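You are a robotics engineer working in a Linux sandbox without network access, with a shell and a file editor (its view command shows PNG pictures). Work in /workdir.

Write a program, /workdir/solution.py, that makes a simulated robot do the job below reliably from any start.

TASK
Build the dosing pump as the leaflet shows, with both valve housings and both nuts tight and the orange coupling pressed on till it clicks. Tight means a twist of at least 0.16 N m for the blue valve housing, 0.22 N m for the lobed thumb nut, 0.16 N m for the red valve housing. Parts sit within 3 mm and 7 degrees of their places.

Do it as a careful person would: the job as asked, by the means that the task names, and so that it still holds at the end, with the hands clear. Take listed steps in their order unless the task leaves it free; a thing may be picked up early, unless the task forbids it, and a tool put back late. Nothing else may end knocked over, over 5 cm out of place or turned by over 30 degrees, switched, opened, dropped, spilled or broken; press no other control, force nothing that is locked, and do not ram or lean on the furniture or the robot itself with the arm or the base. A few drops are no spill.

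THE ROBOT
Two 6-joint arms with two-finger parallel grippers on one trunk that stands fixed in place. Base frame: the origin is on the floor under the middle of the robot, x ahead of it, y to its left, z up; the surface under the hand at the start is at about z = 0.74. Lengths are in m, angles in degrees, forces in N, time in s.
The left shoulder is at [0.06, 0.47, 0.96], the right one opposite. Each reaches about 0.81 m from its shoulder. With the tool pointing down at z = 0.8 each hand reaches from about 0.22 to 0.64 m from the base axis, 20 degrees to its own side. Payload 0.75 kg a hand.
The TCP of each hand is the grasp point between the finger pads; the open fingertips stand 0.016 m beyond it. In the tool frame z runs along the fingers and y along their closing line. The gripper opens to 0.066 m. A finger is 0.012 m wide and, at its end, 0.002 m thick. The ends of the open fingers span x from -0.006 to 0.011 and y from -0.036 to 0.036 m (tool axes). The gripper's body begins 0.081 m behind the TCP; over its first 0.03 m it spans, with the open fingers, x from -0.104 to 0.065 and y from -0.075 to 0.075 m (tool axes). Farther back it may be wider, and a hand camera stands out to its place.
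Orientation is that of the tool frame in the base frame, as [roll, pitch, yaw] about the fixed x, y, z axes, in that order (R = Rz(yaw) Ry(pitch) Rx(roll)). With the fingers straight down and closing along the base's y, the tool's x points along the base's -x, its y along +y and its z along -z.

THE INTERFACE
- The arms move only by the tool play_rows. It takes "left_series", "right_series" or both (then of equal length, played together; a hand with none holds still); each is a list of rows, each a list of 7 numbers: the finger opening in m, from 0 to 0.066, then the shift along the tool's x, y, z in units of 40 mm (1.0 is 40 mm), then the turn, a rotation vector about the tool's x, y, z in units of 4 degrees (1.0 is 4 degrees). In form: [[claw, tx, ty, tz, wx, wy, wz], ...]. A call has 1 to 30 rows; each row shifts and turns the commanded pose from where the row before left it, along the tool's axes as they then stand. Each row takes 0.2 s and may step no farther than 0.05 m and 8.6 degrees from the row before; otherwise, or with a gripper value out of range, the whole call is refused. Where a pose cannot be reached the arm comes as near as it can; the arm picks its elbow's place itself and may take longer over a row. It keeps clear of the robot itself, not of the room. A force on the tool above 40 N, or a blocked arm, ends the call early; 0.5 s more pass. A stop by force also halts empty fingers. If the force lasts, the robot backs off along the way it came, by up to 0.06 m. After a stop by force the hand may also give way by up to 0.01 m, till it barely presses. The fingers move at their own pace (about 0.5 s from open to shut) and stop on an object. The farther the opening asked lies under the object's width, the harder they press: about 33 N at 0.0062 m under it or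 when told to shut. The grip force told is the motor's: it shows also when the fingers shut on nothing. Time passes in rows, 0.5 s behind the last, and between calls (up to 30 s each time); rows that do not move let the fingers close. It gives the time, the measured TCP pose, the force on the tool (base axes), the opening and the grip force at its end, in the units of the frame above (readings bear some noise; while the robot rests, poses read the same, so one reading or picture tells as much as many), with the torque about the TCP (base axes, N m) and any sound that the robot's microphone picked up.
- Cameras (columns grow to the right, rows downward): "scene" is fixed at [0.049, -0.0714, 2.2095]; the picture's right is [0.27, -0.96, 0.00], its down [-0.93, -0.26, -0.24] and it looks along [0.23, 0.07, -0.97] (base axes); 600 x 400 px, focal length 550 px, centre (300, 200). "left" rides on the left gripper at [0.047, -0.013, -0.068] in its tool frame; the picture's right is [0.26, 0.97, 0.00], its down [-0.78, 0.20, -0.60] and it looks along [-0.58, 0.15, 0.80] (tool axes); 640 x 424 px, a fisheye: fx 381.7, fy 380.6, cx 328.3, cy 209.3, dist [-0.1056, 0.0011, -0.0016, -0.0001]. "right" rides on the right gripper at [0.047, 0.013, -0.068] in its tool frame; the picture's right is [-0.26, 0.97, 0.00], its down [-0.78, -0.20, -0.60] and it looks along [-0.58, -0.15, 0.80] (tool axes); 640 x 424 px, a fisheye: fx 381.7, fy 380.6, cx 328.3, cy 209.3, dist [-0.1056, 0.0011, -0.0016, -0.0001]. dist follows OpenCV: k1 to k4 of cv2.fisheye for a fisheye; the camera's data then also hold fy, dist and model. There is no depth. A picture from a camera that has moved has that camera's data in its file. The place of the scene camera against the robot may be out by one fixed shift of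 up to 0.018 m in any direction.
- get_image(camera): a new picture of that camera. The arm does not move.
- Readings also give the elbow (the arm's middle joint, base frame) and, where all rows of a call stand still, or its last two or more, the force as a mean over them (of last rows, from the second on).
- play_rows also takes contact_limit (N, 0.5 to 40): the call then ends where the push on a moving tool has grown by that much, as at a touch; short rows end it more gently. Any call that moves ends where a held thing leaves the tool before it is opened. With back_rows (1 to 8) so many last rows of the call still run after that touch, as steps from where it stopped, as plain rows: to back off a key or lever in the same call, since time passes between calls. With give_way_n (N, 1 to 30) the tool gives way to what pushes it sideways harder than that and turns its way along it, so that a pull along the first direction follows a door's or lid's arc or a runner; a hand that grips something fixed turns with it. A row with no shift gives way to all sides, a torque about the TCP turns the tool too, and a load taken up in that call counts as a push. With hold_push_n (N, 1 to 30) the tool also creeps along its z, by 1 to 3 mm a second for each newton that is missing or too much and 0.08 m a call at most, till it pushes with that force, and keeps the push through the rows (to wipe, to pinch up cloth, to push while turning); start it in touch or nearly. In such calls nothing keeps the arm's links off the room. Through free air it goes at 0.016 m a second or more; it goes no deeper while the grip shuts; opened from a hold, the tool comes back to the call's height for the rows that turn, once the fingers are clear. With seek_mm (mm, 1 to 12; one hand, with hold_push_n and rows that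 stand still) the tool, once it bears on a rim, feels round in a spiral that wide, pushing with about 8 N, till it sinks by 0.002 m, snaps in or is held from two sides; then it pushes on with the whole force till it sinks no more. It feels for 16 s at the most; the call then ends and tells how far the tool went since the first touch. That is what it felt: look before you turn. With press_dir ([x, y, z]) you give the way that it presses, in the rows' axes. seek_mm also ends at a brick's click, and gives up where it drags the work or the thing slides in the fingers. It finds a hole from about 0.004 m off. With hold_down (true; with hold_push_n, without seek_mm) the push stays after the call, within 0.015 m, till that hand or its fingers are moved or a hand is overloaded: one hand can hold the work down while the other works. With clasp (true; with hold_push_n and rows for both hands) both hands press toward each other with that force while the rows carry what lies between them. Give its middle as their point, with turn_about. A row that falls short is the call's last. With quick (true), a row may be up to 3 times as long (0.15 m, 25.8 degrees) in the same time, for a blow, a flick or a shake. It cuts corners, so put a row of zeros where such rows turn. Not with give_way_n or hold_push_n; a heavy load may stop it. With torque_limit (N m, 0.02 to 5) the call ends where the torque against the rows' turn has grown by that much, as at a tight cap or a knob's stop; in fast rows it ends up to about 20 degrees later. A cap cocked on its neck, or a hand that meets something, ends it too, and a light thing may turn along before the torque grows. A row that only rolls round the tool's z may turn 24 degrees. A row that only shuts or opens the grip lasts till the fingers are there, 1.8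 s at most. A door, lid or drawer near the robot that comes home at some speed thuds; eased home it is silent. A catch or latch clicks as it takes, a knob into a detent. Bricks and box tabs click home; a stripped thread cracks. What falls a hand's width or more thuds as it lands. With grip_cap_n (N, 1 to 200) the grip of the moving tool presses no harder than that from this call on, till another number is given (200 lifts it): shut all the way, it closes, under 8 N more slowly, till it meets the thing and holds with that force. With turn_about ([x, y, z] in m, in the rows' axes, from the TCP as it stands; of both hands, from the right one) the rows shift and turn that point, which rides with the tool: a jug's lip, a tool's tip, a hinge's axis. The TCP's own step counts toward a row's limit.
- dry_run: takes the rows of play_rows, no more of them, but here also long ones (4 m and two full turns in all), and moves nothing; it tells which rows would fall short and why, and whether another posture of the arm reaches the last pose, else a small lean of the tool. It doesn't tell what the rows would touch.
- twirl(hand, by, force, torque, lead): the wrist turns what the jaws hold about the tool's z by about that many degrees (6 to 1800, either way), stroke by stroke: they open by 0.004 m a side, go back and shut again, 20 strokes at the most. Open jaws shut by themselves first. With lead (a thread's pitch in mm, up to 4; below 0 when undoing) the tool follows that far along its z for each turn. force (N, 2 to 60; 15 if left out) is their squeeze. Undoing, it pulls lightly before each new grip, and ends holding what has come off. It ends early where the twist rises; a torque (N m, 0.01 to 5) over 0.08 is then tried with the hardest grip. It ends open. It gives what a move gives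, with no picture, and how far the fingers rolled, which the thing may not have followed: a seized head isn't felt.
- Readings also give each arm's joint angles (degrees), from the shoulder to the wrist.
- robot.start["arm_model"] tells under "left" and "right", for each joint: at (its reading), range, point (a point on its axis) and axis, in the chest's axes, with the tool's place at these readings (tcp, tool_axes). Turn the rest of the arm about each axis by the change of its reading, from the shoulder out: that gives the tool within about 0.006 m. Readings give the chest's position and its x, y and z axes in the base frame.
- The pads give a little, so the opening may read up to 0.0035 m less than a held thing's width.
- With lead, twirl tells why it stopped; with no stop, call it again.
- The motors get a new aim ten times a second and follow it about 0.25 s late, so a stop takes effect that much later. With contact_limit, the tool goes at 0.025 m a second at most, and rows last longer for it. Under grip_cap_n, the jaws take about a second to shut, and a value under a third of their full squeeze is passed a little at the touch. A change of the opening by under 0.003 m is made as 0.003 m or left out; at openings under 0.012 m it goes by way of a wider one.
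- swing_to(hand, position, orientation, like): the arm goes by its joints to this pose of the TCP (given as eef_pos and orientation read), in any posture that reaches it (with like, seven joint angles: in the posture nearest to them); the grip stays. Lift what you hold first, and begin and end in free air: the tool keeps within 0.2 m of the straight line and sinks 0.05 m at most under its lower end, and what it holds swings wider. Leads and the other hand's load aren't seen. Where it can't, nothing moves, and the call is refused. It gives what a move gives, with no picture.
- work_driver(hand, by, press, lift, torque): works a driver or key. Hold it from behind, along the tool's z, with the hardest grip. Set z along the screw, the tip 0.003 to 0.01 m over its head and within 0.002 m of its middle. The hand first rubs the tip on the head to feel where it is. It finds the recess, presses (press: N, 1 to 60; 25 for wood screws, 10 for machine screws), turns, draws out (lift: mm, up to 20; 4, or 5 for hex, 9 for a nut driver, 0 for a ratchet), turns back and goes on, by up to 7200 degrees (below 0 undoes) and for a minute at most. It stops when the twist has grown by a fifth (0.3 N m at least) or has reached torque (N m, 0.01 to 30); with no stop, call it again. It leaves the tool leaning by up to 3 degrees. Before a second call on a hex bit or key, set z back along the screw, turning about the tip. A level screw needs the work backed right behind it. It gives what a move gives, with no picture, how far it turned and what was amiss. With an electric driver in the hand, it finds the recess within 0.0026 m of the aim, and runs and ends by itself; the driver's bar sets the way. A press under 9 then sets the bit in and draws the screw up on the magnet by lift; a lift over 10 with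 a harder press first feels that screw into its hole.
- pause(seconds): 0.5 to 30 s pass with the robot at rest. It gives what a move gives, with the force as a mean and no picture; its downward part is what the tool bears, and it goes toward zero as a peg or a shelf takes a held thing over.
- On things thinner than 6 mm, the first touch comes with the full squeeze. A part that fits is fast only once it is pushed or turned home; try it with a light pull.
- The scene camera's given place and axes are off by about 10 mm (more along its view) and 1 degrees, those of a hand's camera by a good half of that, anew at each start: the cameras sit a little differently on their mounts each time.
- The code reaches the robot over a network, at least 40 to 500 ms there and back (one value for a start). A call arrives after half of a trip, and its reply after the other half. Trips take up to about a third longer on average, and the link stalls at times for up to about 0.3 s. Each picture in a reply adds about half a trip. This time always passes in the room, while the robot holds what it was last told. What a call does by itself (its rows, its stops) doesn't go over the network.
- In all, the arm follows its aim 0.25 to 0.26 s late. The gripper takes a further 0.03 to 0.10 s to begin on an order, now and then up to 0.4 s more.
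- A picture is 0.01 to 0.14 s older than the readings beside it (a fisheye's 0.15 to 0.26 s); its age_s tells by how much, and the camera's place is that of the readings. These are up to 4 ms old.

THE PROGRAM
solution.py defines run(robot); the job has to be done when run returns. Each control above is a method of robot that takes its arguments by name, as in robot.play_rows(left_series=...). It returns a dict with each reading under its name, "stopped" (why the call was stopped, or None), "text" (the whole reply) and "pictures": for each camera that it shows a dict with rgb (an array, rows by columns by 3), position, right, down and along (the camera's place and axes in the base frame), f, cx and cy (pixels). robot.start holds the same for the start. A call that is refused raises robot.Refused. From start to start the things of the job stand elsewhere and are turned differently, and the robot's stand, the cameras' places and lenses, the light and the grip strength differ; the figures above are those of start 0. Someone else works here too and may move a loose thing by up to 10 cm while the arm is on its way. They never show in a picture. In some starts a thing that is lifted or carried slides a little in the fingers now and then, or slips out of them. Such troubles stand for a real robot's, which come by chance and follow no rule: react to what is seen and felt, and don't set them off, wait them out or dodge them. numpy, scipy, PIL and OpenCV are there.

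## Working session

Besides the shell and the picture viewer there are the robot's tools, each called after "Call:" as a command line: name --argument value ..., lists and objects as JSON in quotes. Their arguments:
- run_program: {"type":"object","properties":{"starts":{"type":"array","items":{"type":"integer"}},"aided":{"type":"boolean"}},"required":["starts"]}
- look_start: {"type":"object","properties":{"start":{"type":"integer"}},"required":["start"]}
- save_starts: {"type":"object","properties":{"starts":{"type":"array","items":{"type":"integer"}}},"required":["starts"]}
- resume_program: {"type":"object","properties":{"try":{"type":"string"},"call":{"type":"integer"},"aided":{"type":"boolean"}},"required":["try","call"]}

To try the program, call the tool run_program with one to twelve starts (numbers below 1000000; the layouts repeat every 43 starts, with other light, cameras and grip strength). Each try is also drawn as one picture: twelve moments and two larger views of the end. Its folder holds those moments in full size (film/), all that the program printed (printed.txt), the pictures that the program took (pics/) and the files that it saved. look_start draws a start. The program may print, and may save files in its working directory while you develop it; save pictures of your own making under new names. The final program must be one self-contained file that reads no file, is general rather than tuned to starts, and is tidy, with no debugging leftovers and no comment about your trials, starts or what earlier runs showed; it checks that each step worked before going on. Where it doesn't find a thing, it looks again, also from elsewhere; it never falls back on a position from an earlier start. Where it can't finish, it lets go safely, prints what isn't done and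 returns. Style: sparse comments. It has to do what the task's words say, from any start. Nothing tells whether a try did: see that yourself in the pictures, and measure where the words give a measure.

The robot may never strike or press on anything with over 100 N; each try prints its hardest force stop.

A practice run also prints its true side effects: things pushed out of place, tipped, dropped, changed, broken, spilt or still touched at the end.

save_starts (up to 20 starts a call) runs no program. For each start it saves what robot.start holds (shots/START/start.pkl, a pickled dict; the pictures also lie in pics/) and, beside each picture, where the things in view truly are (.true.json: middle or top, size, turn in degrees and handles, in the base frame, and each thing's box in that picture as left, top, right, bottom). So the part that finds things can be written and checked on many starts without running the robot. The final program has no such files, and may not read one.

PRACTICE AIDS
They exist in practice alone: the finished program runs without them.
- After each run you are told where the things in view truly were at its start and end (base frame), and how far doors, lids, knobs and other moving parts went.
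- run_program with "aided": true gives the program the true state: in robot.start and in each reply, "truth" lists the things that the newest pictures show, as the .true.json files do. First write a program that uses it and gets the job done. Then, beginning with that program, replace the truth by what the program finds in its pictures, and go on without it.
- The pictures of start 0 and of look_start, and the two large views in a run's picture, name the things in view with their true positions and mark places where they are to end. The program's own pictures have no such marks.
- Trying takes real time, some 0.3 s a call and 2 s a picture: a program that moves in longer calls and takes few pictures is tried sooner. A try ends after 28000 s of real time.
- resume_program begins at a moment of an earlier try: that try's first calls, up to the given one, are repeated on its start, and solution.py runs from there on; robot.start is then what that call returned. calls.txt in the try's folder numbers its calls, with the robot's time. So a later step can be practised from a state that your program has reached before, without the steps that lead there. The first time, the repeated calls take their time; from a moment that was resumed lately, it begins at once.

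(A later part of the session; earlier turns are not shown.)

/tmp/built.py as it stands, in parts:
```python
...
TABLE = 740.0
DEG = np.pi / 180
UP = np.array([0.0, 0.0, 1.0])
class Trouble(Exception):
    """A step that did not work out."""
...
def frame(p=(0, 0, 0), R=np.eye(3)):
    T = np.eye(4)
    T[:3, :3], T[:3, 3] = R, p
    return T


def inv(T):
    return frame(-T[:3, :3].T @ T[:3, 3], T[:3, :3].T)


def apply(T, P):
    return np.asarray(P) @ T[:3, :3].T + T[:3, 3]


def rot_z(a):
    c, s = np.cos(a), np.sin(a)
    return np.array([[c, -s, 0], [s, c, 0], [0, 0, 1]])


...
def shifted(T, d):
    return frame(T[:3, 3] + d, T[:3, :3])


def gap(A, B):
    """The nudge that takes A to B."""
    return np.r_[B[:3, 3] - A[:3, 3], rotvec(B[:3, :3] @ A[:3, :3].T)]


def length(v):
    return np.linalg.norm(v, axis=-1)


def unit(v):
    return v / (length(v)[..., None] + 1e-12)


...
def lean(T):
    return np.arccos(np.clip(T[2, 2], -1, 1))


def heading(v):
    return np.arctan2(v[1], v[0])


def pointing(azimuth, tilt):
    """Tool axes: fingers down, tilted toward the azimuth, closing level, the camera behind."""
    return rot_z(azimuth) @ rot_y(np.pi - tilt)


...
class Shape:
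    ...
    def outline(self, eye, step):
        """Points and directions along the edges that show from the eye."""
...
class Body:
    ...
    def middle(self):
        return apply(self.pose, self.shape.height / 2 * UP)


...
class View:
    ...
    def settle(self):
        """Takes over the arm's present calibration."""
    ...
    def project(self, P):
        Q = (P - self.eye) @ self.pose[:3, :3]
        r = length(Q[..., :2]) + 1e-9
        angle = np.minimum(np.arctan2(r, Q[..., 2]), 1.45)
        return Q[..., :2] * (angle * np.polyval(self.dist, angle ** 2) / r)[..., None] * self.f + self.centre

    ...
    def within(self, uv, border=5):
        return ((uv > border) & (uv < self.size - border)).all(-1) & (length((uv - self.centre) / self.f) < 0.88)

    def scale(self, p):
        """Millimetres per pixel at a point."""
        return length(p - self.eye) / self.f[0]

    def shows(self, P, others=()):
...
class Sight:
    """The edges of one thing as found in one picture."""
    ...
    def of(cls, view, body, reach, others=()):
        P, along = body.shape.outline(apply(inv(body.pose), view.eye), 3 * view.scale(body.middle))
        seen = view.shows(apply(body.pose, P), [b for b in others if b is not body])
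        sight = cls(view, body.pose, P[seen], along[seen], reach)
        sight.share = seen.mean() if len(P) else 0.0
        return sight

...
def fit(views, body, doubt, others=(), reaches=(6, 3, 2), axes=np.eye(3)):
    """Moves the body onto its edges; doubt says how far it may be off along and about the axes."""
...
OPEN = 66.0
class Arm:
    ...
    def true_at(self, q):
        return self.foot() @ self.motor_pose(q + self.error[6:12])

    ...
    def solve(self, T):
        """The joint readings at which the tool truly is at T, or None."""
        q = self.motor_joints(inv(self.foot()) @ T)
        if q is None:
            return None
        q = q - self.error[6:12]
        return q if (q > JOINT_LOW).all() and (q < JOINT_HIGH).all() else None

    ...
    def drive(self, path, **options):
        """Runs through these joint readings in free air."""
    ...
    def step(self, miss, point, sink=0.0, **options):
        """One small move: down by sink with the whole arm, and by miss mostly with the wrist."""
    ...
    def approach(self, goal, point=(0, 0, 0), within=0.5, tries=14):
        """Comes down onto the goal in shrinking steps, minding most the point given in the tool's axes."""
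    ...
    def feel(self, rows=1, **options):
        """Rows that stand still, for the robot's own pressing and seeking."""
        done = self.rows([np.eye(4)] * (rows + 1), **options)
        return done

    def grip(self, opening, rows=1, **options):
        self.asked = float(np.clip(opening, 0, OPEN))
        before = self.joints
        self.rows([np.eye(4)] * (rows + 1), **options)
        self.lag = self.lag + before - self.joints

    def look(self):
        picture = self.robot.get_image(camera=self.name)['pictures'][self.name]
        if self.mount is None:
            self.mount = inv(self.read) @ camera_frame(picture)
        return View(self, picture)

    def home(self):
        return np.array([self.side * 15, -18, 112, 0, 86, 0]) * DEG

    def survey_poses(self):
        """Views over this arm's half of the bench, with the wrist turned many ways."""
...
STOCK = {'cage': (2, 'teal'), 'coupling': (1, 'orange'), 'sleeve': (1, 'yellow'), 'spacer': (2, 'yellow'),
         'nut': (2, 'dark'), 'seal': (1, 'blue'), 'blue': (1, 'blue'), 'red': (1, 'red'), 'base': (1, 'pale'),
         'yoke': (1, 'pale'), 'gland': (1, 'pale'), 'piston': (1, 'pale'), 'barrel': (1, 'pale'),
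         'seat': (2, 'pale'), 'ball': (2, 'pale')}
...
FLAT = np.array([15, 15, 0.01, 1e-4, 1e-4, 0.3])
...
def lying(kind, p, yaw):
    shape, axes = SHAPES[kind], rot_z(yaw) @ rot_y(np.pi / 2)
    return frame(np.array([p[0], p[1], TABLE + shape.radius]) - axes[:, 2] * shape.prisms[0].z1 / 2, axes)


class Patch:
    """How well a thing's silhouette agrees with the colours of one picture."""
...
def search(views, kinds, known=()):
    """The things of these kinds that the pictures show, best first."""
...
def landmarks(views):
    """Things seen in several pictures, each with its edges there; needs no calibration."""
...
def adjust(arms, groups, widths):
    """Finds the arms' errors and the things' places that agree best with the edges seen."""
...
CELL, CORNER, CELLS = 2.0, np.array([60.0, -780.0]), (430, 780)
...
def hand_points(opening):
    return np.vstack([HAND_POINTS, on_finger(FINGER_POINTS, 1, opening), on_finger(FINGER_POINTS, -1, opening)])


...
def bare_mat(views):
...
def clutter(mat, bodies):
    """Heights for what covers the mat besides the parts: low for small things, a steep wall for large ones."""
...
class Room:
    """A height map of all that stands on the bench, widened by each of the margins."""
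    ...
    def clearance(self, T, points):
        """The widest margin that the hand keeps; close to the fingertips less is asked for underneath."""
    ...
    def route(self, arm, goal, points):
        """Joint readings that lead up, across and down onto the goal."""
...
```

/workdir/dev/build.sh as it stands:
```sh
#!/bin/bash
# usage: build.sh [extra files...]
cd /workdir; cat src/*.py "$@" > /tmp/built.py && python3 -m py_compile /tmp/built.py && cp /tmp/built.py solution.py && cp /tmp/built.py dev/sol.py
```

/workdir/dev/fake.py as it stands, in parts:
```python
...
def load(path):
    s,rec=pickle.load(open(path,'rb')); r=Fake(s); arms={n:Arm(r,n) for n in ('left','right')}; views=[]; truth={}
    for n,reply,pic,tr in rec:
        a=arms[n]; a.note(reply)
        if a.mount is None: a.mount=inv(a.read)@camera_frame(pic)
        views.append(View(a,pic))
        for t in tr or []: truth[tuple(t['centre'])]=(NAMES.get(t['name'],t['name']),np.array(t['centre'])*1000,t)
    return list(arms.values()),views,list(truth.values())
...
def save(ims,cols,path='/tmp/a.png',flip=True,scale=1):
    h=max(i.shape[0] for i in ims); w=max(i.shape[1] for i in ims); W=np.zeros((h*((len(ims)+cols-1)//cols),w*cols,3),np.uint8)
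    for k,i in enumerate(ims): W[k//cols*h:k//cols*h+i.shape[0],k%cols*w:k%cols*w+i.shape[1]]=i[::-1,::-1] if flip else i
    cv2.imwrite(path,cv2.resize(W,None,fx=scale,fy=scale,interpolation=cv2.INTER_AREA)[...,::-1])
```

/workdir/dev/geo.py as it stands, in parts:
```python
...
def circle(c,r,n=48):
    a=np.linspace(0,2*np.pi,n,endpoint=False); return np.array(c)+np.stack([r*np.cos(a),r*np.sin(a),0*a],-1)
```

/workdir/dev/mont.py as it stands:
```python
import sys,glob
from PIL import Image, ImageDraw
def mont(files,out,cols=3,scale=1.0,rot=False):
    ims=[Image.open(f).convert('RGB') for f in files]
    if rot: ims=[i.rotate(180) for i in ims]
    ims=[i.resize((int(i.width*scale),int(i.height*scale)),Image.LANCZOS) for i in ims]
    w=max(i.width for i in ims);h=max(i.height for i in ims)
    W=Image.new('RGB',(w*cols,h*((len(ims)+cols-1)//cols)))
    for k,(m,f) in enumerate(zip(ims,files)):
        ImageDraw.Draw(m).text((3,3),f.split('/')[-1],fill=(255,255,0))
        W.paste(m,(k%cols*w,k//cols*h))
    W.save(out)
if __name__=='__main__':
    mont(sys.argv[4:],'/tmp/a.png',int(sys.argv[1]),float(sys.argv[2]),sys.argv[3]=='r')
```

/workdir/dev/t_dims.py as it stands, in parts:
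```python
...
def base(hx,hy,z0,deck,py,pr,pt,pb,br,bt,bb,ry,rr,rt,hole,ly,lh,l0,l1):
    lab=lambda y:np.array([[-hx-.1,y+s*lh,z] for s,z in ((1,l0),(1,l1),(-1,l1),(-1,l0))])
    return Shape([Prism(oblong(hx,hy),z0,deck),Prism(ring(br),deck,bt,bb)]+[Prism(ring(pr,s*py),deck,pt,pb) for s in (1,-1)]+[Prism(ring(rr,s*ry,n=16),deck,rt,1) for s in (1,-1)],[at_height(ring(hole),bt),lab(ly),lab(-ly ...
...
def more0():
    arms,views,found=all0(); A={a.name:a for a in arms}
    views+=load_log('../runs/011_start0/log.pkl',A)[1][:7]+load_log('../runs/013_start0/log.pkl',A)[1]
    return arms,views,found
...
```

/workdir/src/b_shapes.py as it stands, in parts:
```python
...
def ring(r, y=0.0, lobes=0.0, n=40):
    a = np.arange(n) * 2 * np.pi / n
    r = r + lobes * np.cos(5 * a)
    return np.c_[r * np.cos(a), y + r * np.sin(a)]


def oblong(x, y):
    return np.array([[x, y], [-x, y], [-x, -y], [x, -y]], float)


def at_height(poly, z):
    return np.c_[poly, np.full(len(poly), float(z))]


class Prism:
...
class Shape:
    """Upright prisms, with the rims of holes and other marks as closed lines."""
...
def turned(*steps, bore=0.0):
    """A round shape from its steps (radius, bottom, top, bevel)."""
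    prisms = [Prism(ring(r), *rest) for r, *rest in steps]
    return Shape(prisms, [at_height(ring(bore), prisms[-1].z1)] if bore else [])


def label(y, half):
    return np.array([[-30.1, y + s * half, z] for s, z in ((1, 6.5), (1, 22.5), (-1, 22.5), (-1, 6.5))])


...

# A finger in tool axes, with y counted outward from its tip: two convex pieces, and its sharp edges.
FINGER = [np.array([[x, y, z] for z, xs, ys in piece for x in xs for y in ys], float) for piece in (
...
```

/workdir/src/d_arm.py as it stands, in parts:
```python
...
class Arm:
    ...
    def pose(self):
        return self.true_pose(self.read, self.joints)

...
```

```bash
cd /workdir && python3 - <<'E'
p='/workdir/src/b_shapes.py'; s=open(p).read()
i=s.index('def label('); j=s.index('# A finger in tool')
s=s[:i]+'''def label(y):
    return np.array([[-30.1, y + s * 18.3, z] for s, z in ((1, 5.3), (1, 24), (-1, 24), (-1, 5.3))])


PORT_Y, ROD_Y, DECK, PORT_TOP, BOSS_TOP, ROD_TOP = 102.4, 48.1, 27.0, 40.3, 42.0, 149.3

SHAPES = {
    'base': Shape([Prism(oblong(30, 128.3), 3.5, DECK), Prism(ring(16.7), DECK, BOSS_TOP, 1)]
                  + [Prism(ring(15.8, s * PORT_Y), DECK, PORT_TOP, 1) for s in (1, -1)]
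                  + [Prism(ring(3.8, s * ROD_Y, n=16), DECK, ROD_TOP, 1) for s in (1, -1)],
                  [at_height(ring(5.5), BOSS_TOP), label(104.8), label(-104.8)]),
    'seat': turned((12.2, 0, 16.2), (8.6, 16.2, 20.4)),
    'ball': Shape([Prism(ring(5), 0, 16), Prism(ring(7.7), 4, 12)], ball=7.9),
    'cage': turned((12.1, 0, 23.3), bore=4.2),
    'blue': turned((20.7, 0, 50, 1.6)),
    'red': turned((20.7, 0, 50, 1.6), (5, 50, 68)),
    'seal': turned((22.5, 0, 7.5, 0.4), bore=17.2),
    'barrel': turned((21.5, 0, 74.5), bore=17.7),
    'piston': turned((16.7, 0, 19), (5.8, 19, 119.5), (4.2, 119.5, 131)),
    'gland': turned((16.5, 0, 7.7), (21.8, 7.7, 15.7), (11.8, 15.7, 34.2), bore=6.2),
    'yoke': Shape([Prism(oblong(21.2, 64.2), 0, 10)],
                  [at_height(ring(r, y), 10) for r, y in ((12.4, 0), (4.5, ROD_Y), (4.5, -ROD_Y))]),
    'spacer': turned((10.1, 0, 11.3), bore=4.6),
    'nut': Shape([Prism(ring(8.6), 0, 12.5), Prism(ring(15.3, lobes=1.4), 12.5, 24, 0.5)]),
    'sleeve': turned((11, 0, 22.2), bore=6.4),
    'coupling': turned((11, 0, 12), (6.9, 12, 18.2), (11, 18.2, 26.3, 1)),
}

'''+s[j:]
open(p,'w').write(s)
E
cat > dev/t_find.py <<'E'
from fake import *
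def cal(arms,views):
    groups=landmarks(views)
    adjust(arms,groups,(40,20,10,6,4,2,1.5))
    for a in arms: a.calibrated=True
    for v in views: v.settle()
    for reaches in ((6,4),(3,2)):
        found=search(views,list(STOCK))
        for reach in reaches:
            groups=[(b,[s for s in (Sight.of(v,b,reach,found) for v in views if v.within(v.project(b.middle),-60)) if len(s.P)>8]) for b in found if b.kind not in('red','ball','nut')]
            adjust(arms,groups,(reach,reach/2))
        for v in views: v.settle()
    return found,groups
if __name__=='__main__':
  for st in map(int,sys.argv[1:]):
    t0=time.time(); arms,views,truth=load(f'/workdir/runs/007_start{st}/survey.pkl')
    found,groups=cal(arms,views)
    M=[(b,min(truth,key=lambda t:length((t[1]-b.middle)[:2])+100*(t[0]!=b.kind))) for b in found]; M=[(b,t) for b,t in M if t[0]==b.kind and length((t[1]-b.middle)[:2])<25]
    A=np.vstack([[[1,0,-t[1][1]],[0,1,t[1][0]-400]] for b,t in M]); d=np.concatenate([(b.middle-t[1])[:2] for b,t in M]); x=np.linalg.lstsq(A,d,rcond=None)[0]; r=length((d-A@x).reshape(-1,2))
    B=[b for b in found if b.kind=='base']
    print(st,f'{time.time()-t0:.0f}s n={len(found)} matched {len(M)} shift',x[:2],'res',r.mean().round(1),[(b.kind,e.round(1)) for (b,t),e in zip(M,r) if e>1.5],'base',B and (B[0].pose[:2,3].round(),round(heading(B[0].pose[:,0])/DEG)),'low',[(b.kind,round(b.score,2)) for b in found if b.score<0.5],'missing',[t[0] for t in truth if not any(t is u for _,u in M)])
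    pickle.dump(([a.error for a in arms],[(b.kind,b.pose) for b in found]),open(f'/tmp/found{st}.pkl','wb'))
E
dev/build.sh; cd dev; (python3 t_find.py 0 1 2 3 4 5 & python3 t_find.py 6 7 8 9 10 11; wait) | sed 's/np.float64//g; s/array//g' | sort -n
```

```text
0 10s n=20 matched 18 shift [-0.58 -2.79] res 0.9 [('seat', (1.7)), ('ball', (1.7))] base (([429., -53.]), 0) low [('piston', (0.41))] missing []
1 9s n=20 matched 16 shift [-6.21  5.59] res 1.2 [('cage', (1.6)), ('cage', (1.6)), ('yoke', (1.6)), ('barrel', (1.6))] base (([524.,   6.]), 0) low [('barrel', (0.5))] missing ['red']
2 7s n=20 matched 17 shift [2.13 1.58] res 2.4 [('red', (18.1)), ('gland', (1.8)), ('spacer', (1.9)), ('spacer', (1.6)), ('yoke', (2.9)), ('nut', (2.1)), ('sleeve', (2.0)), ('seat', (2.0)), ('ball', (2.2))] base (([382., -50.]), 0) low [('ball', (0.46))] missing []
3 9s n=19 matched 16 shift [-4.7   4.16] res 1.8 [('blue', (2.1)), ('nut', (2.2)), ('red', (3.4)), ('ball', (1.7)), ('barrel', (11.2))] base (([476.,   5.]), 0) low [('piston', (0.5)), ('ball', (0.39)), ('barrel', (0.39))] missing ['seal']
4 8s n=19 matched 15 shift [ 1.53 -2.18] res 1.2 [('cage', (1.5)), ('seat', (2.3)), ('ball', (2.0))] base (([482.,  -3.]), 0) low [('piston', (0.45))] missing ['barrel']
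5 8s n=20 matched 18 shift [4.04 0.03] res 2.8 [('blue', (2.9)), ('cage', (1.6)), ('cage', (2.0)), ('nut', (2.1)), ('red', (19.6)), ('gland', (2.0)), ('yoke', (2.0)), ('seat', (1.9)), ('seat', (2.1)), ('barrel', (3.1)), ('seal', (2.9)), ('piston', (1.5))] base (([483., -51.]), 0) low [] missing []
6 9s n=20 matched 17 shift [-1.68  0.6 ] res 2.8 [('blue', (1.7)), ('cage', (1.9)), ('yoke', (2.7)), ('cage', (1.7)), ('spacer', (3.3)), ('spacer', (2.1)), ('seat', (1.6)), ('red', (15.3)), ('seal', (2.3)), ('piston', (2.6)), ('barrel', (2.3)), ('ball', (2.1)), ('ball', (4.0))] base (([427., -51.]), 0) low [('ball', (0.49))] missing []
7 9s n=20 matched 17 shift [ 5.74 -3.2 ] res 1.0 [('blue', (1.7)), ('seat', (1.6)), ('ball', (2.3))] base (([486.,  -4.]), 0) low [('ball', (0.46)), ('piston', (0.44))] missing []
8 10s n=20 matched 16 shift [6.57 0.43] res 1.2 [('cage', (1.6)), ('nut', (2.0)), ('barrel', (1.8)), ('ball', (1.5))] base (([487.,  -0.]), 0) low [('ball', (0.47))] missing []
9 9s n=20 matched 17 shift [-3.07  1.9 ] res 2.6 [('sleeve', (2.5)), ('yoke', (2.4)), ('spacer', (1.9)), ('red', (19.0)), ('spacer', (1.6)), ('nut', (4.1)), ('seal', (2.0)), ('piston', (2.5))] base (([ 476., -200.]), 0) low [] missing []
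10 9s n=20 matched 17 shift [6.65 1.6 ] res 1.1 [('red', (2.7))] base (([487., -99.]), 0) low [] missing []
11 9s n=20 matched 16 shift [-1.5 -2.1] res 0.9 [('nut', (1.8)), ('seal', (1.5)), ('ball', (2.0)), ('ball', (1.8))] base (([429.,  48.]), 0) low [('ball', (0.48)), ('ball', (0.46))] missing []
```

```bash
cd /workdir && cat > src/g_plan.py <<'E'
# ---------------------------------------------------------------- planning

PAD = np.array([4.5, 0, 12])
TILTS = np.array([0, 8, 15, 22, 29, 36, 43]) * DEG
AZIMUTHS = np.arange(-180, 180, 12) * DEG
# kind: width where it is gripped, height of the pads above its foot, squeeze in N
GRIPS = {'seat': (24.4, 13.5, 12), 'ball': (16, 9, 8), 'cage': (24.2, 15, 12), 'blue': (41.5, 33, 25),
         'red': (41.5, 33, 25), 'seal': (45, 0, 4), 'barrel': (43, 58, 15), 'piston': (11.7, 102, 25),
         'gland': (23.6, 25, 20), 'yoke': (42.4, 0, 25), 'spacer': (20.2, 0, 12), 'nut': (31, 18, 20),
         'sleeve': (22, 12, 12), 'coupling': (22, 11, 33)}


def is_lying(body):
    return lean(body.pose) > 1


def grasp_pose(body, azimuth, tilt):
    """The tool's pose with its pads on the thing's axis."""
    axes, height = pointing(azimuth, tilt), GRIPS[body.kind][1]
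    p = apply(body.pose, height * UP)
    tip = max((axes @ (PAD - corner))[2] for corner in ((10, 0, 16), (-1, 0, 16)))
    p[2] = max(p[2] - 3 * is_lying(body), TABLE + 2 + tip)
    return frame(p - axes @ PAD, axes)


def grasps(body):
    """Ways to take the thing, in groups that hold it alike."""
    if body.kind == 'yoke' or is_lying(body):
        along = heading(body.pose[:, 2 if is_lying(body) else 1])
        tilts = np.r_[TILTS, -TILTS[1:], 50 * DEG, -50 * DEG] if is_lying(body) else np.r_[TILTS, -TILTS[1:4]]
        return [[(along + turn, tilt)] for turn in (0, np.pi) for tilt in tilts]
    if body.kind == 'nut':
        around = heading(body.pose[:, 0]) + np.arange(18, 360, 36) * DEG
        return [[(a, tilt) for a in around] for tilt in TILTS]
    return [[(a, tilt) for a in AZIMUTHS] for tilt in TILTS]


def pose_cost(arm, T, room, points, rise):
    """How awkward it is to come down onto T from so far above."""
    low, high = arm.solve(T), arm.solve(shifted(T, rise * UP))
    if low is None or high is None:
        return np.inf
    kept = room.clearance(T, points)
    if kept < 3:
        return np.inf
    both = np.array([low, high]) / DEG
    tight = (np.maximum(45 - both[:, 2].min(), 0) / 12) ** 2 + (np.maximum(28 - both[:, 4].min(), 0) / 9) ** 2
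    tight += (np.maximum(both[:, 4].max() - 108, 0) / 9) ** 2 + (np.maximum(abs(both[0, 5]) - 130, 0) / 25) ** 2
    return 22 / kept + tight + (abs(both[:, 3]).max() / 55) ** 2 + abs(both[0, 5]) / 250


class Move:
    """One arm takes a thing at the tool's pose take and sets it down at the thing's pose goal."""

    def __init__(self, cost, arm, way, goal):
        self.cost, self.arm, self.way, self.goal = cost, arm, way, goal


class Site:
    """Where a thing goes: its final pose, how far above that it meets something, and the room there."""

    def __init__(self, pose, entry, room, sweep=0.0, dip=0.0):
        self.pose, self.entry, self.room, self.sweep, self.dip = pose, entry, room, sweep, dip

    def costs(self, arm, kind, grasp, spins):
        """The cost of each way round of setting down a thing that sits in the tool at grasp."""
        points = hand_points(GRIPS[kind][0] + 8)
        goals = [self.pose @ frame(R=rot_z(spin)) for spin in spins]
        costs = np.array([pose_cost(arm, shifted(goal, self.dip * UP) @ inv(grasp), self.room, points,
                                    self.entry - self.dip + 22) for goal in goals])
        reach = int(round(self.sweep / abs(AZIMUTHS[1] - AZIMUTHS[0]) / 2))
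        return goals, np.max([np.roll(costs, k) for k in range(-reach, reach + 1)], 0)


def moves(arms, body, room, site, limit=np.inf):
    """The ways to bring a thing to the site in one go, best first."""
    found, points = [], hand_points(min(GRIPS[body.kind][0] + 20, OPEN))
    spins = (0, np.pi) if body.kind == 'yoke' else AZIMUTHS
    for arm in arms:
        for group in grasps(body):
            costs = [pose_cost(arm, grasp_pose(body, *way), room, points, hover(body)) for way in group]
            way = group[np.argmin(costs)]
            if min(costs) < limit:
                goals, there = site.costs(arm, body.kind, inv(grasp_pose(body, *way)) @ body.pose, spins)
                cost = min(costs) + 1.5 * there.min() + (way[1] / (28 * DEG)) ** 2
                if cost < limit:
                    found.append(Move(cost, arm, way, goals[there.argmin()]))
    return sorted(found, key=lambda move: move.cost)


def hover(body):
    """How far above the grasp the fingertips are well clear of the thing."""
    return 45 if is_lying(body) else body.shape.height - max(GRIPS[body.kind][1], 6) + 26


E
cat > src/h_job.py <<'E'
# ---------------------------------------------------------------- the job

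def note(*a):
    pass


class Job:
    def __init__(self, robot):
        self.robot = robot
        self.arms = [Arm(robot, name) for name in ('left', 'right')]
        self.loose, self.fitted, self.base = [], [], None
        self.ground = np.full(CELLS, TABLE, np.float32)

    @property
    def bodies(self):
        return self.loose + self.fitted + [self.base]

    def room(self, *without):
        return Room(self.ground, [b for b in self.bodies if b not in without])

    def survey(self):
        views = []
        for arm in self.arms:
            arm.drive([arm.home()])
        for arm in self.arms:
            for T in arm.survey_poses():
                arm.drive([arm.solve(T)], rest=3)
                views.append(arm.look())
            arm.drive([arm.home()])
        adjust(self.arms, landmarks(views), (40, 20, 10, 6, 4, 2, 1.5))
        for arm in self.arms:
            arm.calibrated = True
        for reaches in ((6, 4), (3, 2)):
            for view in views:
                view.settle()
            found = search(views, list(STOCK))
            for reach in reaches:
                groups = [(b, [Sight.of(v, b, reach, found) for v in views if v.within(v.project(b.middle), -60)])
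                          for b in found if b.kind not in ('red', 'ball', 'nut')]
                adjust(self.arms, [(b, [s for s in sights if len(s.P) > 8]) for b, sights in groups], (reach, reach / 2))
        self.mat = bare_mat(views)
        self.ground = clutter(self.mat, found)
        self.base = next(b for b in found if b.kind == 'base')
        self.loose = [b for b in found if b is not self.base]
        for body in self.loose:
            self.refine(views, body)

    def refine(self, views, body):
        """Fits a thing on the bench to its edges; tells how well they agree."""
        views = sorted(views, key=lambda view: -Patch(view, body).weight)[:4]

        def support(pose):
            return np.mean([Sight.of(v, Body(body.kind, pose), 2.5, self.around(body)).support(pose) for v in views])

        if body.kind == 'nut':
            body.pose = max((body.pose @ frame(R=rot_z(a * DEG)) for a in range(0, 72, 6)), key=support)
        if is_lying(body):
            def barb(pose):
                p = apply(pose, np.linspace(54, 66, 7)[:, None] * UP)
                return np.mean([1 - v.pick(v.colour['mat'], v.project(p)).mean() for v in views])
            other = lying(body.kind, apply(body.pose, 25 * UP), heading(-body.pose[:, 2]))
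            body.pose = max((body.pose, other), key=barb)
        doubt = FLAT * [0.4, 0.4, 1, 1, 1, 1 if body.kind in ('nut', 'yoke', 'red') else 1e-3]
        fit(views, body, doubt, self.around(body), (8, 4, 2.5))
        return support(body.pose)

    def around(self, body):
        return [b for b in self.bodies if b is not body]

    def go(self, arm, T):
        """Travels to the tool pose T through free air."""
        for other in self.arms:
            if other is not arm and abs(other.joints - other.home()).max() > 5 * DEG:
                self.travel(other, other.true_at(other.home()))
        self.travel(arm, T)

    def travel(self, arm, T):
        points = hand_points(arm.opening)
        if arm.held:
            points = np.vstack([points, apply(arm.grasp, arm.held.shape.corners)])
        if not arm.drive(self.room(arm.held).route(arm, T, points), rest=1):
            raise Trouble('the arm was stopped on its way')

    def pick(self, body, arm, way):
        width, _, squeeze = GRIPS[body.kind]
        arm.asked = min(width + 20, OPEN)
        self.go(arm, shifted(grasp_pose(body, *way), hover(body) * UP))
        for within in (1.0, 0.8):
            view, was = arm.look(), body.pose
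            support = self.refine([view], body)
            note('  look', body.kind, 'support %.2f' % support, 'patch %.2f' % Patch(view, body).score, gap(was, body.pose)[:2].round(1))
            T = grasp_pose(body, *way)
            arm.approach(T, PAD, within)
            note('  approach', len(arm.trace), arm.trace[-1]); arm.trace = []
        arm.grip(0, grip_cap_n=squeeze)
        view, was = arm.look(), body.pose
        support = self.refine([view], body)
        arm.held, arm.grasp = body, inv(view.tool) @ body.pose
        note('  shut %.1f' % arm.opening, arm.reply[arm.name + '_gripper_force'], 'support %.2f' % support, gap(was, body.pose)[:2].round(1), apply(arm.grasp, [0, 0, GRIPS[body.kind][1]]).round(1))
        self.rise(arm, 25)
        self.check_hold(arm)

    def rise(self, arm, height):
        top = arm.pose[2, 3] + height
        for _ in range(6):
            left = top - arm.pose[2, 3]
            if left < 4:
                return
            arm.step(np.zeros(6), arm.pose[:3, 3], -left)

    def check_hold(self, arm):
        view, body = arm.look(), arm.held
        body.pose = view.tool @ arm.grasp
        before = Sight.of(view, body, 2.5).support(body.pose)
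        probe = Body(body.kind, body.pose)
        sight = fit([view], probe, np.array([2, 0.5, 2, 0.01, 0.08, 0.01]), (), (8, 4, 2.5), view.tool[:3, :3])[0]
        d = gap(arm.grasp, inv(view.tool) @ probe.pose)
        note('  hold %.1f' % arm.opening, 'support %.2f -> %.2f' % (before, sight.support(probe.pose)), d[:3].round(1), (d[3:] / DEG).round(1))
        return view

    def spot(self, y, z):
        return self.base.pose @ frame((0, y, z))


E
cat > dev/wrap.py <<'E'
import pickle,os,json,time
np.set_printoptions(precision=2,suppress=True,linewidth=200)
LOG=open('log.txt','w')
class Proxy:
    def __init__(s,r,n=0): s.r=r; s.n=n; s.start=r.start; s.Refused=r.Refused; s.t=0; s.truth=None
    def __getattr__(s,k):
        f=getattr(s.r,k)
        def g(**kw):
            s.n+=1; out=f(**kw); s.t=out.get('t',s.t); s.truth=out.get('truth',s.truth)
            if k!='dry_run':
                odd=[l[:230] for l in out['text'].split('\n') if l and not l.startswith(('left_','right_','t:','chest','truth','left joints','right joints','stops so far')) and k!='get_image']
                if odd: note('    >>',k,{a:b for a,b in kw.items() if 'series' not in a},' | '.join(odd))
            return out
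        return g
PX=None
def note(*a): print(f'{PX.n:4d}',*a,file=LOG,flush=True)
def checkpoint(job,name):
    job.robot=None
    for a in job.arms: a.robot=None; a.reply={k:v for k,v in a.reply.items() if k!='pictures'}
    st=lambda b:(b.kind,b.pose)
    pickle.dump(dict(n=PX.n,job={k:v for k,v in job.__dict__.items() if k not in('arms','loose','fitted','base')},loose=[st(b) for b in job.loose],fitted=[st(b) for b in job.fitted],base=st(job.base),
        arms=[{**a.__dict__,'held':job.loose.index(a.held) if a.held else None} for a in job.arms]),open(f'ck_{name}.pkl','wb'))
    job.robot=PX
    for a in job.arms: a.robot=PX
    note('CHECKPOINT',name,'t',PX.t)
def restore(robot,path):
    global PX
    d=pickle.load(open(path,'rb')); PX=Proxy(robot,d['n']); job=Job.__new__(Job); job.__dict__.update(d['job']); job.robot=PX
    job.loose=[Body(*b) for b in d['loose']]; job.fitted=[Body(*b) for b in d['fitted']]; job.base=Body(*d['base']); job.arms=[]
    for s in d['arms']:
        a=Arm.__new__(Arm); a.__dict__.update(s); a.robot=PX; a.held=None if s['held'] is None else job.loose[s['held']]; job.arms.append(a)
    return job
def fresh(robot):
    global PX
    PX=Proxy(robot); return Job(PX)
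E
cat > dev/exp4.py <<'E'
def down(arm): return (arm.pose[:3,:3].T@-UP).tolist()
def where(job,arm,goal):
    g=gap(goal,arm.pose@arm.grasp); return f'off {g[:3].round(1)} tilt {(g[3:]/DEG).round(1)} F {arm.force} t {PX.t}'
def bring(job,kind,pose,entry,dip=0,sweep=0):
    site=Site(pose,entry,job.room(),sweep,dip); best=[]
    for b in job.loose:
        if b.kind==kind: best+=[(m.cost,b,m) for m in moves(job.arms,b,job.room(b),site)[:1]]
    c,b,m=min(best,key=lambda x:x[0]); arm=m.arm
    note('MOVE',kind,arm.name,'cost %.1f'%c,np.array(m.way)/DEG,'at',b.middle.round())
    job.pick(b,arm,m.way)
    job.go(arm,shifted(m.goal,(entry+18)*UP)@inv(arm.grasp))
    view=job.check_hold(arm); base=Body('base',job.base.pose)
    s=fit([view],base,np.array([1.5,1.5,.5,.002,.002,.005]),job.bodies[:-1],(6,3,2))[0]
    goal=base.pose@inv(job.base.pose)@m.goal
    note('  base support %.2f n %d'%(s.support(base.pose),len(s.P)),gap(m.goal,goal)[:3].round(1))
    cv2.imwrite(f'o_{PX.n}_{kind}.png',draw(view,job.bodies[:-1]+[base])[::-1,::-1,::-1])
    ok=arm.approach(shifted(goal,(entry+2.5)*UP)@inv(arm.grasp),arm.grasp[:3,3],0.45)
    note('  approach',ok,len(arm.trace),where(job,arm,goal)); arm.trace=[]
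    return b,arm,goal
def release(job,arm,b,goal):
    arm.grip(GRIPS[b.kind][0]+8); note('  opened',where(job,arm,goal)); arm.held=None
    job.loose.remove(b); b.pose=goal; job.fitted.append(b)
    job.rise(arm,30); view=arm.look(); p=Body(b.kind,b.pose)
    s=fit([view],p,np.array([.5,.5,5,.002,.002,.002]),job.around(b),(10,5,2.5))[0]
    note('  result support %.2f'%s.support(p.pose),gap(goal,p.pose)[:3].round(1))
    cv2.imwrite(f'o_{PX.n}_{b.kind}.png',draw(view,job.bodies)[::-1,::-1,::-1])
def draw(view,bodies):
    im=view.rgb.copy()
    for b in bodies:
        P,_=b.shape.outline(apply(inv(b.pose),view.eye),5*view.scale(b.middle)); P=apply(b.pose,P); P=P[view.shows(P,[x for x in bodies if x is not b])]
        for u in view.project(P): cv2.circle(im,tuple(np.int32(np.round(u))),0,(255,0,255),-1)
    return im
E
cat > dev/m.py <<'E'
def run(robot):
    job=fresh(robot); job.survey(); checkpoint(job,'survey')
    for side in (1,-1):
        b,arm,goal=bring(job,'seat',job.spot(side*PORT_Y,DECK),PORT_TOP-DECK,dip=7)
        checkpoint(job,f'seat{side}')
        for k in range(2):
            arm.feel(5,hold_push_n=3,press_dir=down(arm)); note('  push',where(job,arm,goal))
        release(job,arm,b,goal)
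    checkpoint(job,'seats')
E
dev/build.sh dev/wrap.py dev/exp4.py dev/m.py; cat src/*.py > dev/sol.py; sed -i 's#&& cp /tmp/built.py dev/sol.py#\&\& cat src/*.py > dev/sol.py#' dev/build.sh
```

```text
(no output)
```

Call:
run_program --starts '[0]' --aided true

```text
start 0: the program crashed; ended at 131 s after 72 calls; force stops 0; side effects: none; picture: runs/014_start0/film.png
truly, at the start (base frame, m): valve seat middle [0.314, -0.034, 0.75], turned -112.0 degrees; ball cage middle [0.251, -0.158, 0.751], turned 132.0 degrees; brass spacer middle [0.586, -0.173, 0.745], turned 118.0 degrees; valve seat middle [0.463, 0.46, 0.75], turned 104.0 degrees; valve ball middle [0.328, -0.109, 0.748], turned 100.0 degrees; ball cage middle [0.594, 0.192, 0.751], turned -46.0 degrees; brass spacer middle [0.267, -0.231, 0.745], turned -31.0 degrees; barrel seal middle [0.598, 0.082, 0.744], turned -136.0 degrees; pump barrel middle [0.355, 0.393, 0.777], turned -92.0 degrees; pump piston middle [0.57, -0.07, 0.805], turned 78.0 degrees; rod gland middle [0.466, -0.273, 0.757], turned 128.0 degrees; pump yoke middle [0.287, -0.443, 0.745], turned 44.0 degrees; stroke sleeve middle [0.399, -0.301, 0.751], turned 3.0 degrees; blue valve housing middle [0.427, 0.316, 0.765], turned 36.0 degrees; lobed thumb nut middle [0.438, -0.411, 0.752], turned 111.0 degrees; red valve housing middle [0.463, 0.238, 0.761], turned 49.0 degrees
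truly, at the end (base frame, m): valve seat middle [0.43, 0.054, 0.786], turned -89.0 degrees; valve ball middle [0.625, 0.316, 0.748], turned -26.0 degrees; ball cage middle [0.251, -0.158, 0.751], turned 132.0 degrees; brass spacer middle [0.586, -0.173, 0.745], turned 118.0 degrees; valve seat middle [0.463, 0.46, 0.75], turned 104.0 degrees; valve ball middle [0.328, -0.109, 0.748], turned 100.0 degrees; ball cage middle [0.594, 0.192, 0.751], turned -46.0 degrees; brass spacer middle [0.267, -0.231, 0.745], turned -31.0 degrees; barrel seal middle [0.598, 0.082, 0.744], turned -136.0 degrees; pump barrel middle [0.355, 0.393, 0.777], turned -92.0 degrees; pump piston middle [0.57, -0.07, 0.805], turned 78.0 degrees; rod gland middle [0.466, -0.273, 0.757], turned 128.0 degrees; pump yoke middle [0.287, -0.443, 0.745], turned 44.0 degrees; stroke sleeve middle [0.399, -0.301, 0.751], turned 3.0 degrees; blue valve housing middle [0.427, 0.316, 0.765], turned 36.0 degrees; lobed thumb nut middle [0.438, -0.411, 0.752], turned 111.0 degrees
Traceback (most recent call last):
  File "solution.py", line 1258, in run
    b,arm,goal=bring(job,'seat',job.spot(side*PORT_Y,DECK),PORT_TOP-DECK,dip=7)
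               ~~~~~^^^^^^^^^^^^^^^^^^^^^^^^^^^^^^^^^^^^^^^^^^^^^^^^^^^^^^^^^^^
  File "solution.py", line 1230, in bring
    c,b,m=min(best,key=lambda x:x[0]); arm=m.arm
          ~~~^^^^^^^^^^^^^^^^^^^^^^^^
ValueError: min() iterable argument is empty
```

```bash
cd /workdir; R=$(ls -d runs/* | tail -1); cat $R/log.txt; tail -2 $R/calls.txt; ls $R/o_*
```

```text
  40 CHECKPOINT survey t 77.7
  40 MOVE seat left cost 4.3 [-60.  15.] at [312. -37. 750.]
  43   look seat support 0.55 patch 0.92 [1.1 0.2]
  49   approach 7 [ 0.8  0.1  0.5 -0.2 -0.1  0.1]
  50   look seat support 0.67 patch 0.93 [-0.1  0.4]
  50   approach 1 [ 0.7  0.4  0.5 -0.2 -0.1  0.1]
  52   shut 23.3 9.8 support 0.70 [ 0.7 -0.1] [ 2.9  0.9 11.4]
  55   hold 23.3 support 0.64 -> 0.62 [ 0.2 -0.2  0. ] [ 0.8  1.6 -0.2]
  58   hold 23.3 support 0.61 -> 0.64 [-0.  -0.1  0.1] [ 0.2 -0.1 -0. ]
  58   base support 0.66 n 865 [-0.2  0.3  0.9]
  66   approach True 9 off [-0.1  0.6 14.9] tilt [0.1 0.1 0.1] F [-1.7  2.3  1.2] t 122.8
  66 CHECKPOINT seat1 t 122.8
  67   push off [ 1.3 -0.6 11.2] tilt [-0.2 -0.3  0.1] F [-3.3  4.7 10.8] t 124.7
  68   push off [ 0.7 -0.1 10.9] tilt [ 0.  -0.2  0.1] F [-0.7 -0.1  1.1] t 126.5
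  69   opened off [-0.1 -0.8 10.8] tilt [-0.2 -0.   0.2] F [-1.1  1.4  1.7] t 127.7
  72   result support 0.37 [0.6 0.3 0.3]
71 130.3 s play_rows
72 130.7 s get_image
runs/014_start0/o_58_seat.png
runs/014_start0/o_72_seat.png
```

```bash
cd /workdir; python3 dev/mont.py 2 1.2 n runs/014_start0/o_*.png
```

```text
(no output)
```

View /tmp/a.png

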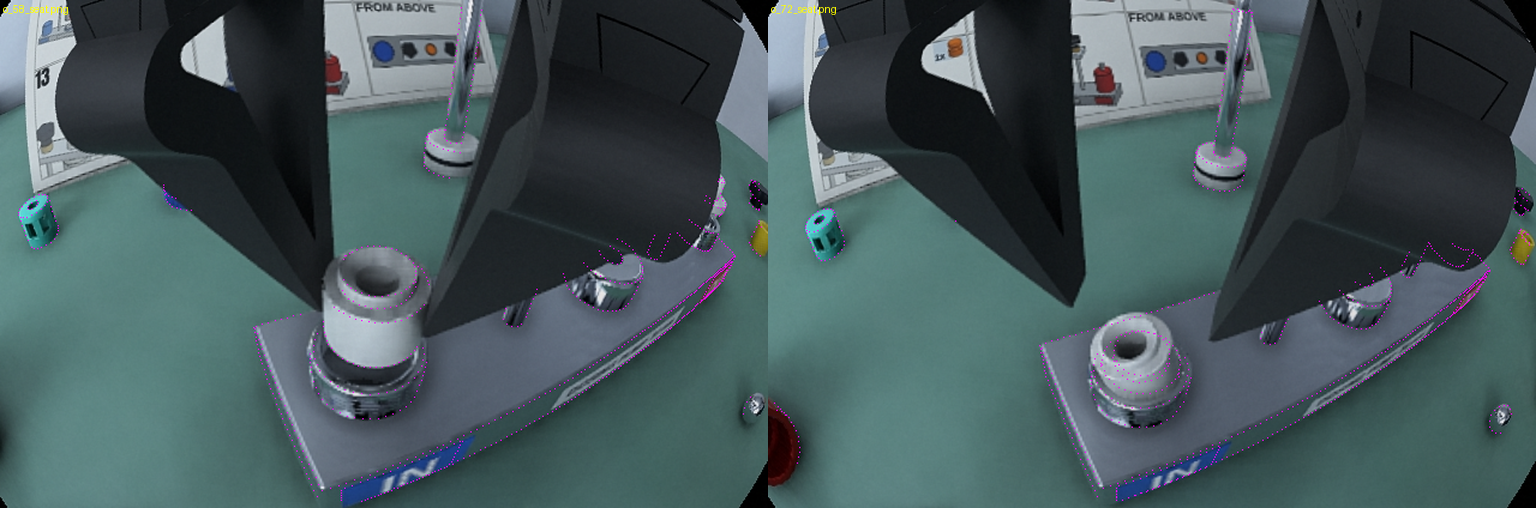

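```bash
cd /workdir; cat > dev/m.py <<'E'
def run(robot):
    job=restore(robot,'/workdir/runs/014_start0/ck_seat1.pkl'); arm=job.arms[0]; b=arm.held
    goal=job.spot(PORT_Y,DECK); goal=frame(goal[:3,3]+[-.2,.3,.9],(arm.pose@arm.grasp)[:3,:3]); note(where(job,arm,goal))
    arm.feel(3,hold_push_n=5,seek_mm=3,press_dir=down(arm)); note('  seek',where(job,arm,goal))
    v=job.check_hold(arm); cv2.imwrite('o_a.png',draw(v,job.bodies)[::-1,::-1,::-1])
    arm.feel(5,hold_push_n=8,press_dir=down(arm)); note('  push',where(job,arm,goal))
    release(job,arm,b,goal)
E
dev/build.sh dev/wrap.py dev/exp4.py dev/m.py
```

```text
(no output)
```

Call:
resume_program --try "014_start0" --call 66 --aided true

```text
start 0: the program ran to its end; ended at 135 s after 7 calls; force stops 0; side effects: none; picture: runs/015_start0/film.png
truly, at the start (base frame, m): valve seat middle [0.314, -0.034, 0.75], turned -112.0 degrees; ball cage middle [0.251, -0.158, 0.751], turned 132.0 degrees; brass spacer middle [0.586, -0.173, 0.745], turned 118.0 degrees; valve seat middle [0.463, 0.46, 0.75], turned 104.0 degrees; valve ball middle [0.328, -0.109, 0.748], turned 100.0 degrees; ball cage middle [0.594, 0.192, 0.751], turned -46.0 degrees; brass spacer middle [0.267, -0.231, 0.745], turned -31.0 degrees; barrel seal middle [0.598, 0.082, 0.744], turned -136.0 degrees; pump barrel middle [0.355, 0.393, 0.777], turned -92.0 degrees; pump piston middle [0.57, -0.07, 0.805], turned 78.0 degrees; rod gland middle [0.466, -0.273, 0.757], turned 128.0 degrees; pump yoke middle [0.287, -0.443, 0.745], turned 44.0 degrees; stroke sleeve middle [0.399, -0.301, 0.751], turned 3.0 degrees; blue valve housing middle [0.427, 0.316, 0.765], turned 36.0 degrees; lobed thumb nut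 middle [0.438, -0.411, 0.752], turned 111.0 degrees; red valve housing middle [0.463, 0.238, 0.761], turned 49.0 degrees
truly, at the end (base frame, m): valve seat middle [0.43, 0.052, 0.783], turned -91.0 degrees; valve ball middle [0.625, 0.316, 0.748], turned -26.0 degrees; ball cage middle [0.251, -0.158, 0.751], turned 132.0 degrees; brass spacer middle [0.586, -0.173, 0.745], turned 118.0 degrees; valve seat middle [0.463, 0.46, 0.75], turned 104.0 degrees; valve ball middle [0.328, -0.109, 0.748], turned 100.0 degrees; ball cage middle [0.594, 0.192, 0.751], turned -46.0 degrees; brass spacer middle [0.267, -0.231, 0.745], turned -31.0 degrees; barrel seal middle [0.598, 0.082, 0.744], turned -136.0 degrees; pump barrel middle [0.355, 0.393, 0.777], turned -92.0 degrees; pump piston middle [0.57, -0.07, 0.805], turned 78.0 degrees; rod gland middle [0.466, -0.273, 0.757], turned 128.0 degrees; pump yoke middle [0.287, -0.443, 0.745], turned 44.0 degrees; stroke sleeve middle [0.399, -0.301, 0.751], turned 3.0 degrees; blue valve housing middle [0.427, 0.316, 0.765], turned 36.0 degrees; lobed thumb nut middle [0.438, -0.411, 0.752], turned 111.0 degrees
```

```bash
cd /workdir; R=$(ls -d runs/* | tail -1); echo $R; cat $R/log.txt; python3 dev/mont.py 2 1 n $R/o_*.png
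```

```text
runs/015_start0
  66 off [-0.   0.6 14.8] tilt [0. 0. 0.] F [-1.7  2.3  1.2] t 0
  67     >> play_rows {'hold_push_n': 5, 'seek_mm': 3, 'press_dir': [0.24437779230014497, 0.0037648290608508083, 0.9696727905291815]} the left tool went since the first touch: [-0.0003, 0.0012, -0.0052] | stopped in row 3 (left hand): it sank and bears again, or is held from two sides; the commanded pose is now the measured one
  67   seek off [0.7 0.7 5.8] tilt [-0.4 -0.6 -0. ] F [ 1.6 -1.8  0.8] t 127.5
  68   hold 23.3 support 0.51 -> 0.58 [ 1.6  0.  -1.8] [-0.1  1.6  0. ]
  69   push off [ 2.  -0.1  6.1] tilt [-0.7 -0.8 -0.1] F [-6.9  7.6 17.2] t 129.9
  70   opened off [ 2.2 -3.4  6.2] tilt [-1.4 -1.2 -0.1] F [-3.3  2.1  9.2] t 131.2
  73   result support 0.46 [0.2 0.1 0.9]
```

View /tmp/a.png

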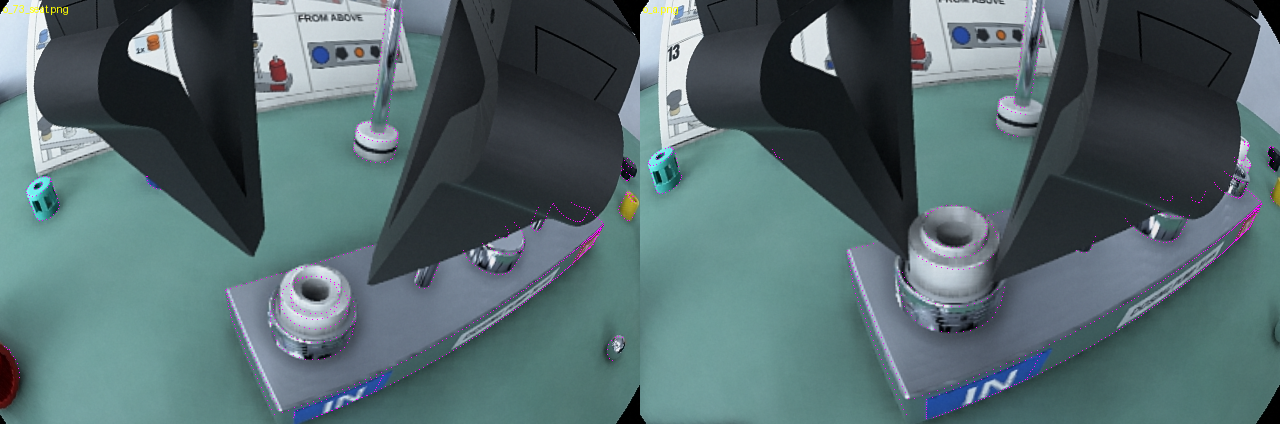

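```bash
cd /workdir/dev; python3 - <<'E'
from t_dims import *
arms,views,found=more0(); B=[b for b in found if b.kind=='base'][0]
# the leaflet, as large as any view shows it
ims=[]
for y in (PORT_Y,-PORT_Y):
    c=apply(B.pose,(0,y,35)); vs=sorted([v for v in views if v.shows(c[None]).all() and unit(v.eye-c)[2]>0.6],key=lambda v:length(v.eye-c))[:2]
    for v in vs:
        b=Body('base',B.pose); fit([v],b,np.array([1.5,1.5,.5,.002,.002,.005]),found,(6,3,2))
        uv=v.project(c); h=int(24/v.scale(c)); o=np.int32(uv-h); im=cv2.resize(v.rgb[o[1]:o[1]+2*h,o[0]:o[0]+2*h],None,fx=200/h,fy=200/h,interpolation=cv2.INTER_CUBIC)
        for z,col in ((33,(255,0,255)),(27,(0,255,0))):
            for u in (v.project(apply(b.pose,at_height(ring(12.6,y),z)))-o+.5)*200/h: cv2.circle(im,tuple(np.int32(u)),1,col,-1)
        ims.append(im)
save(ims,4,'/tmp/b.png')
E
```

```text
(no output)
```

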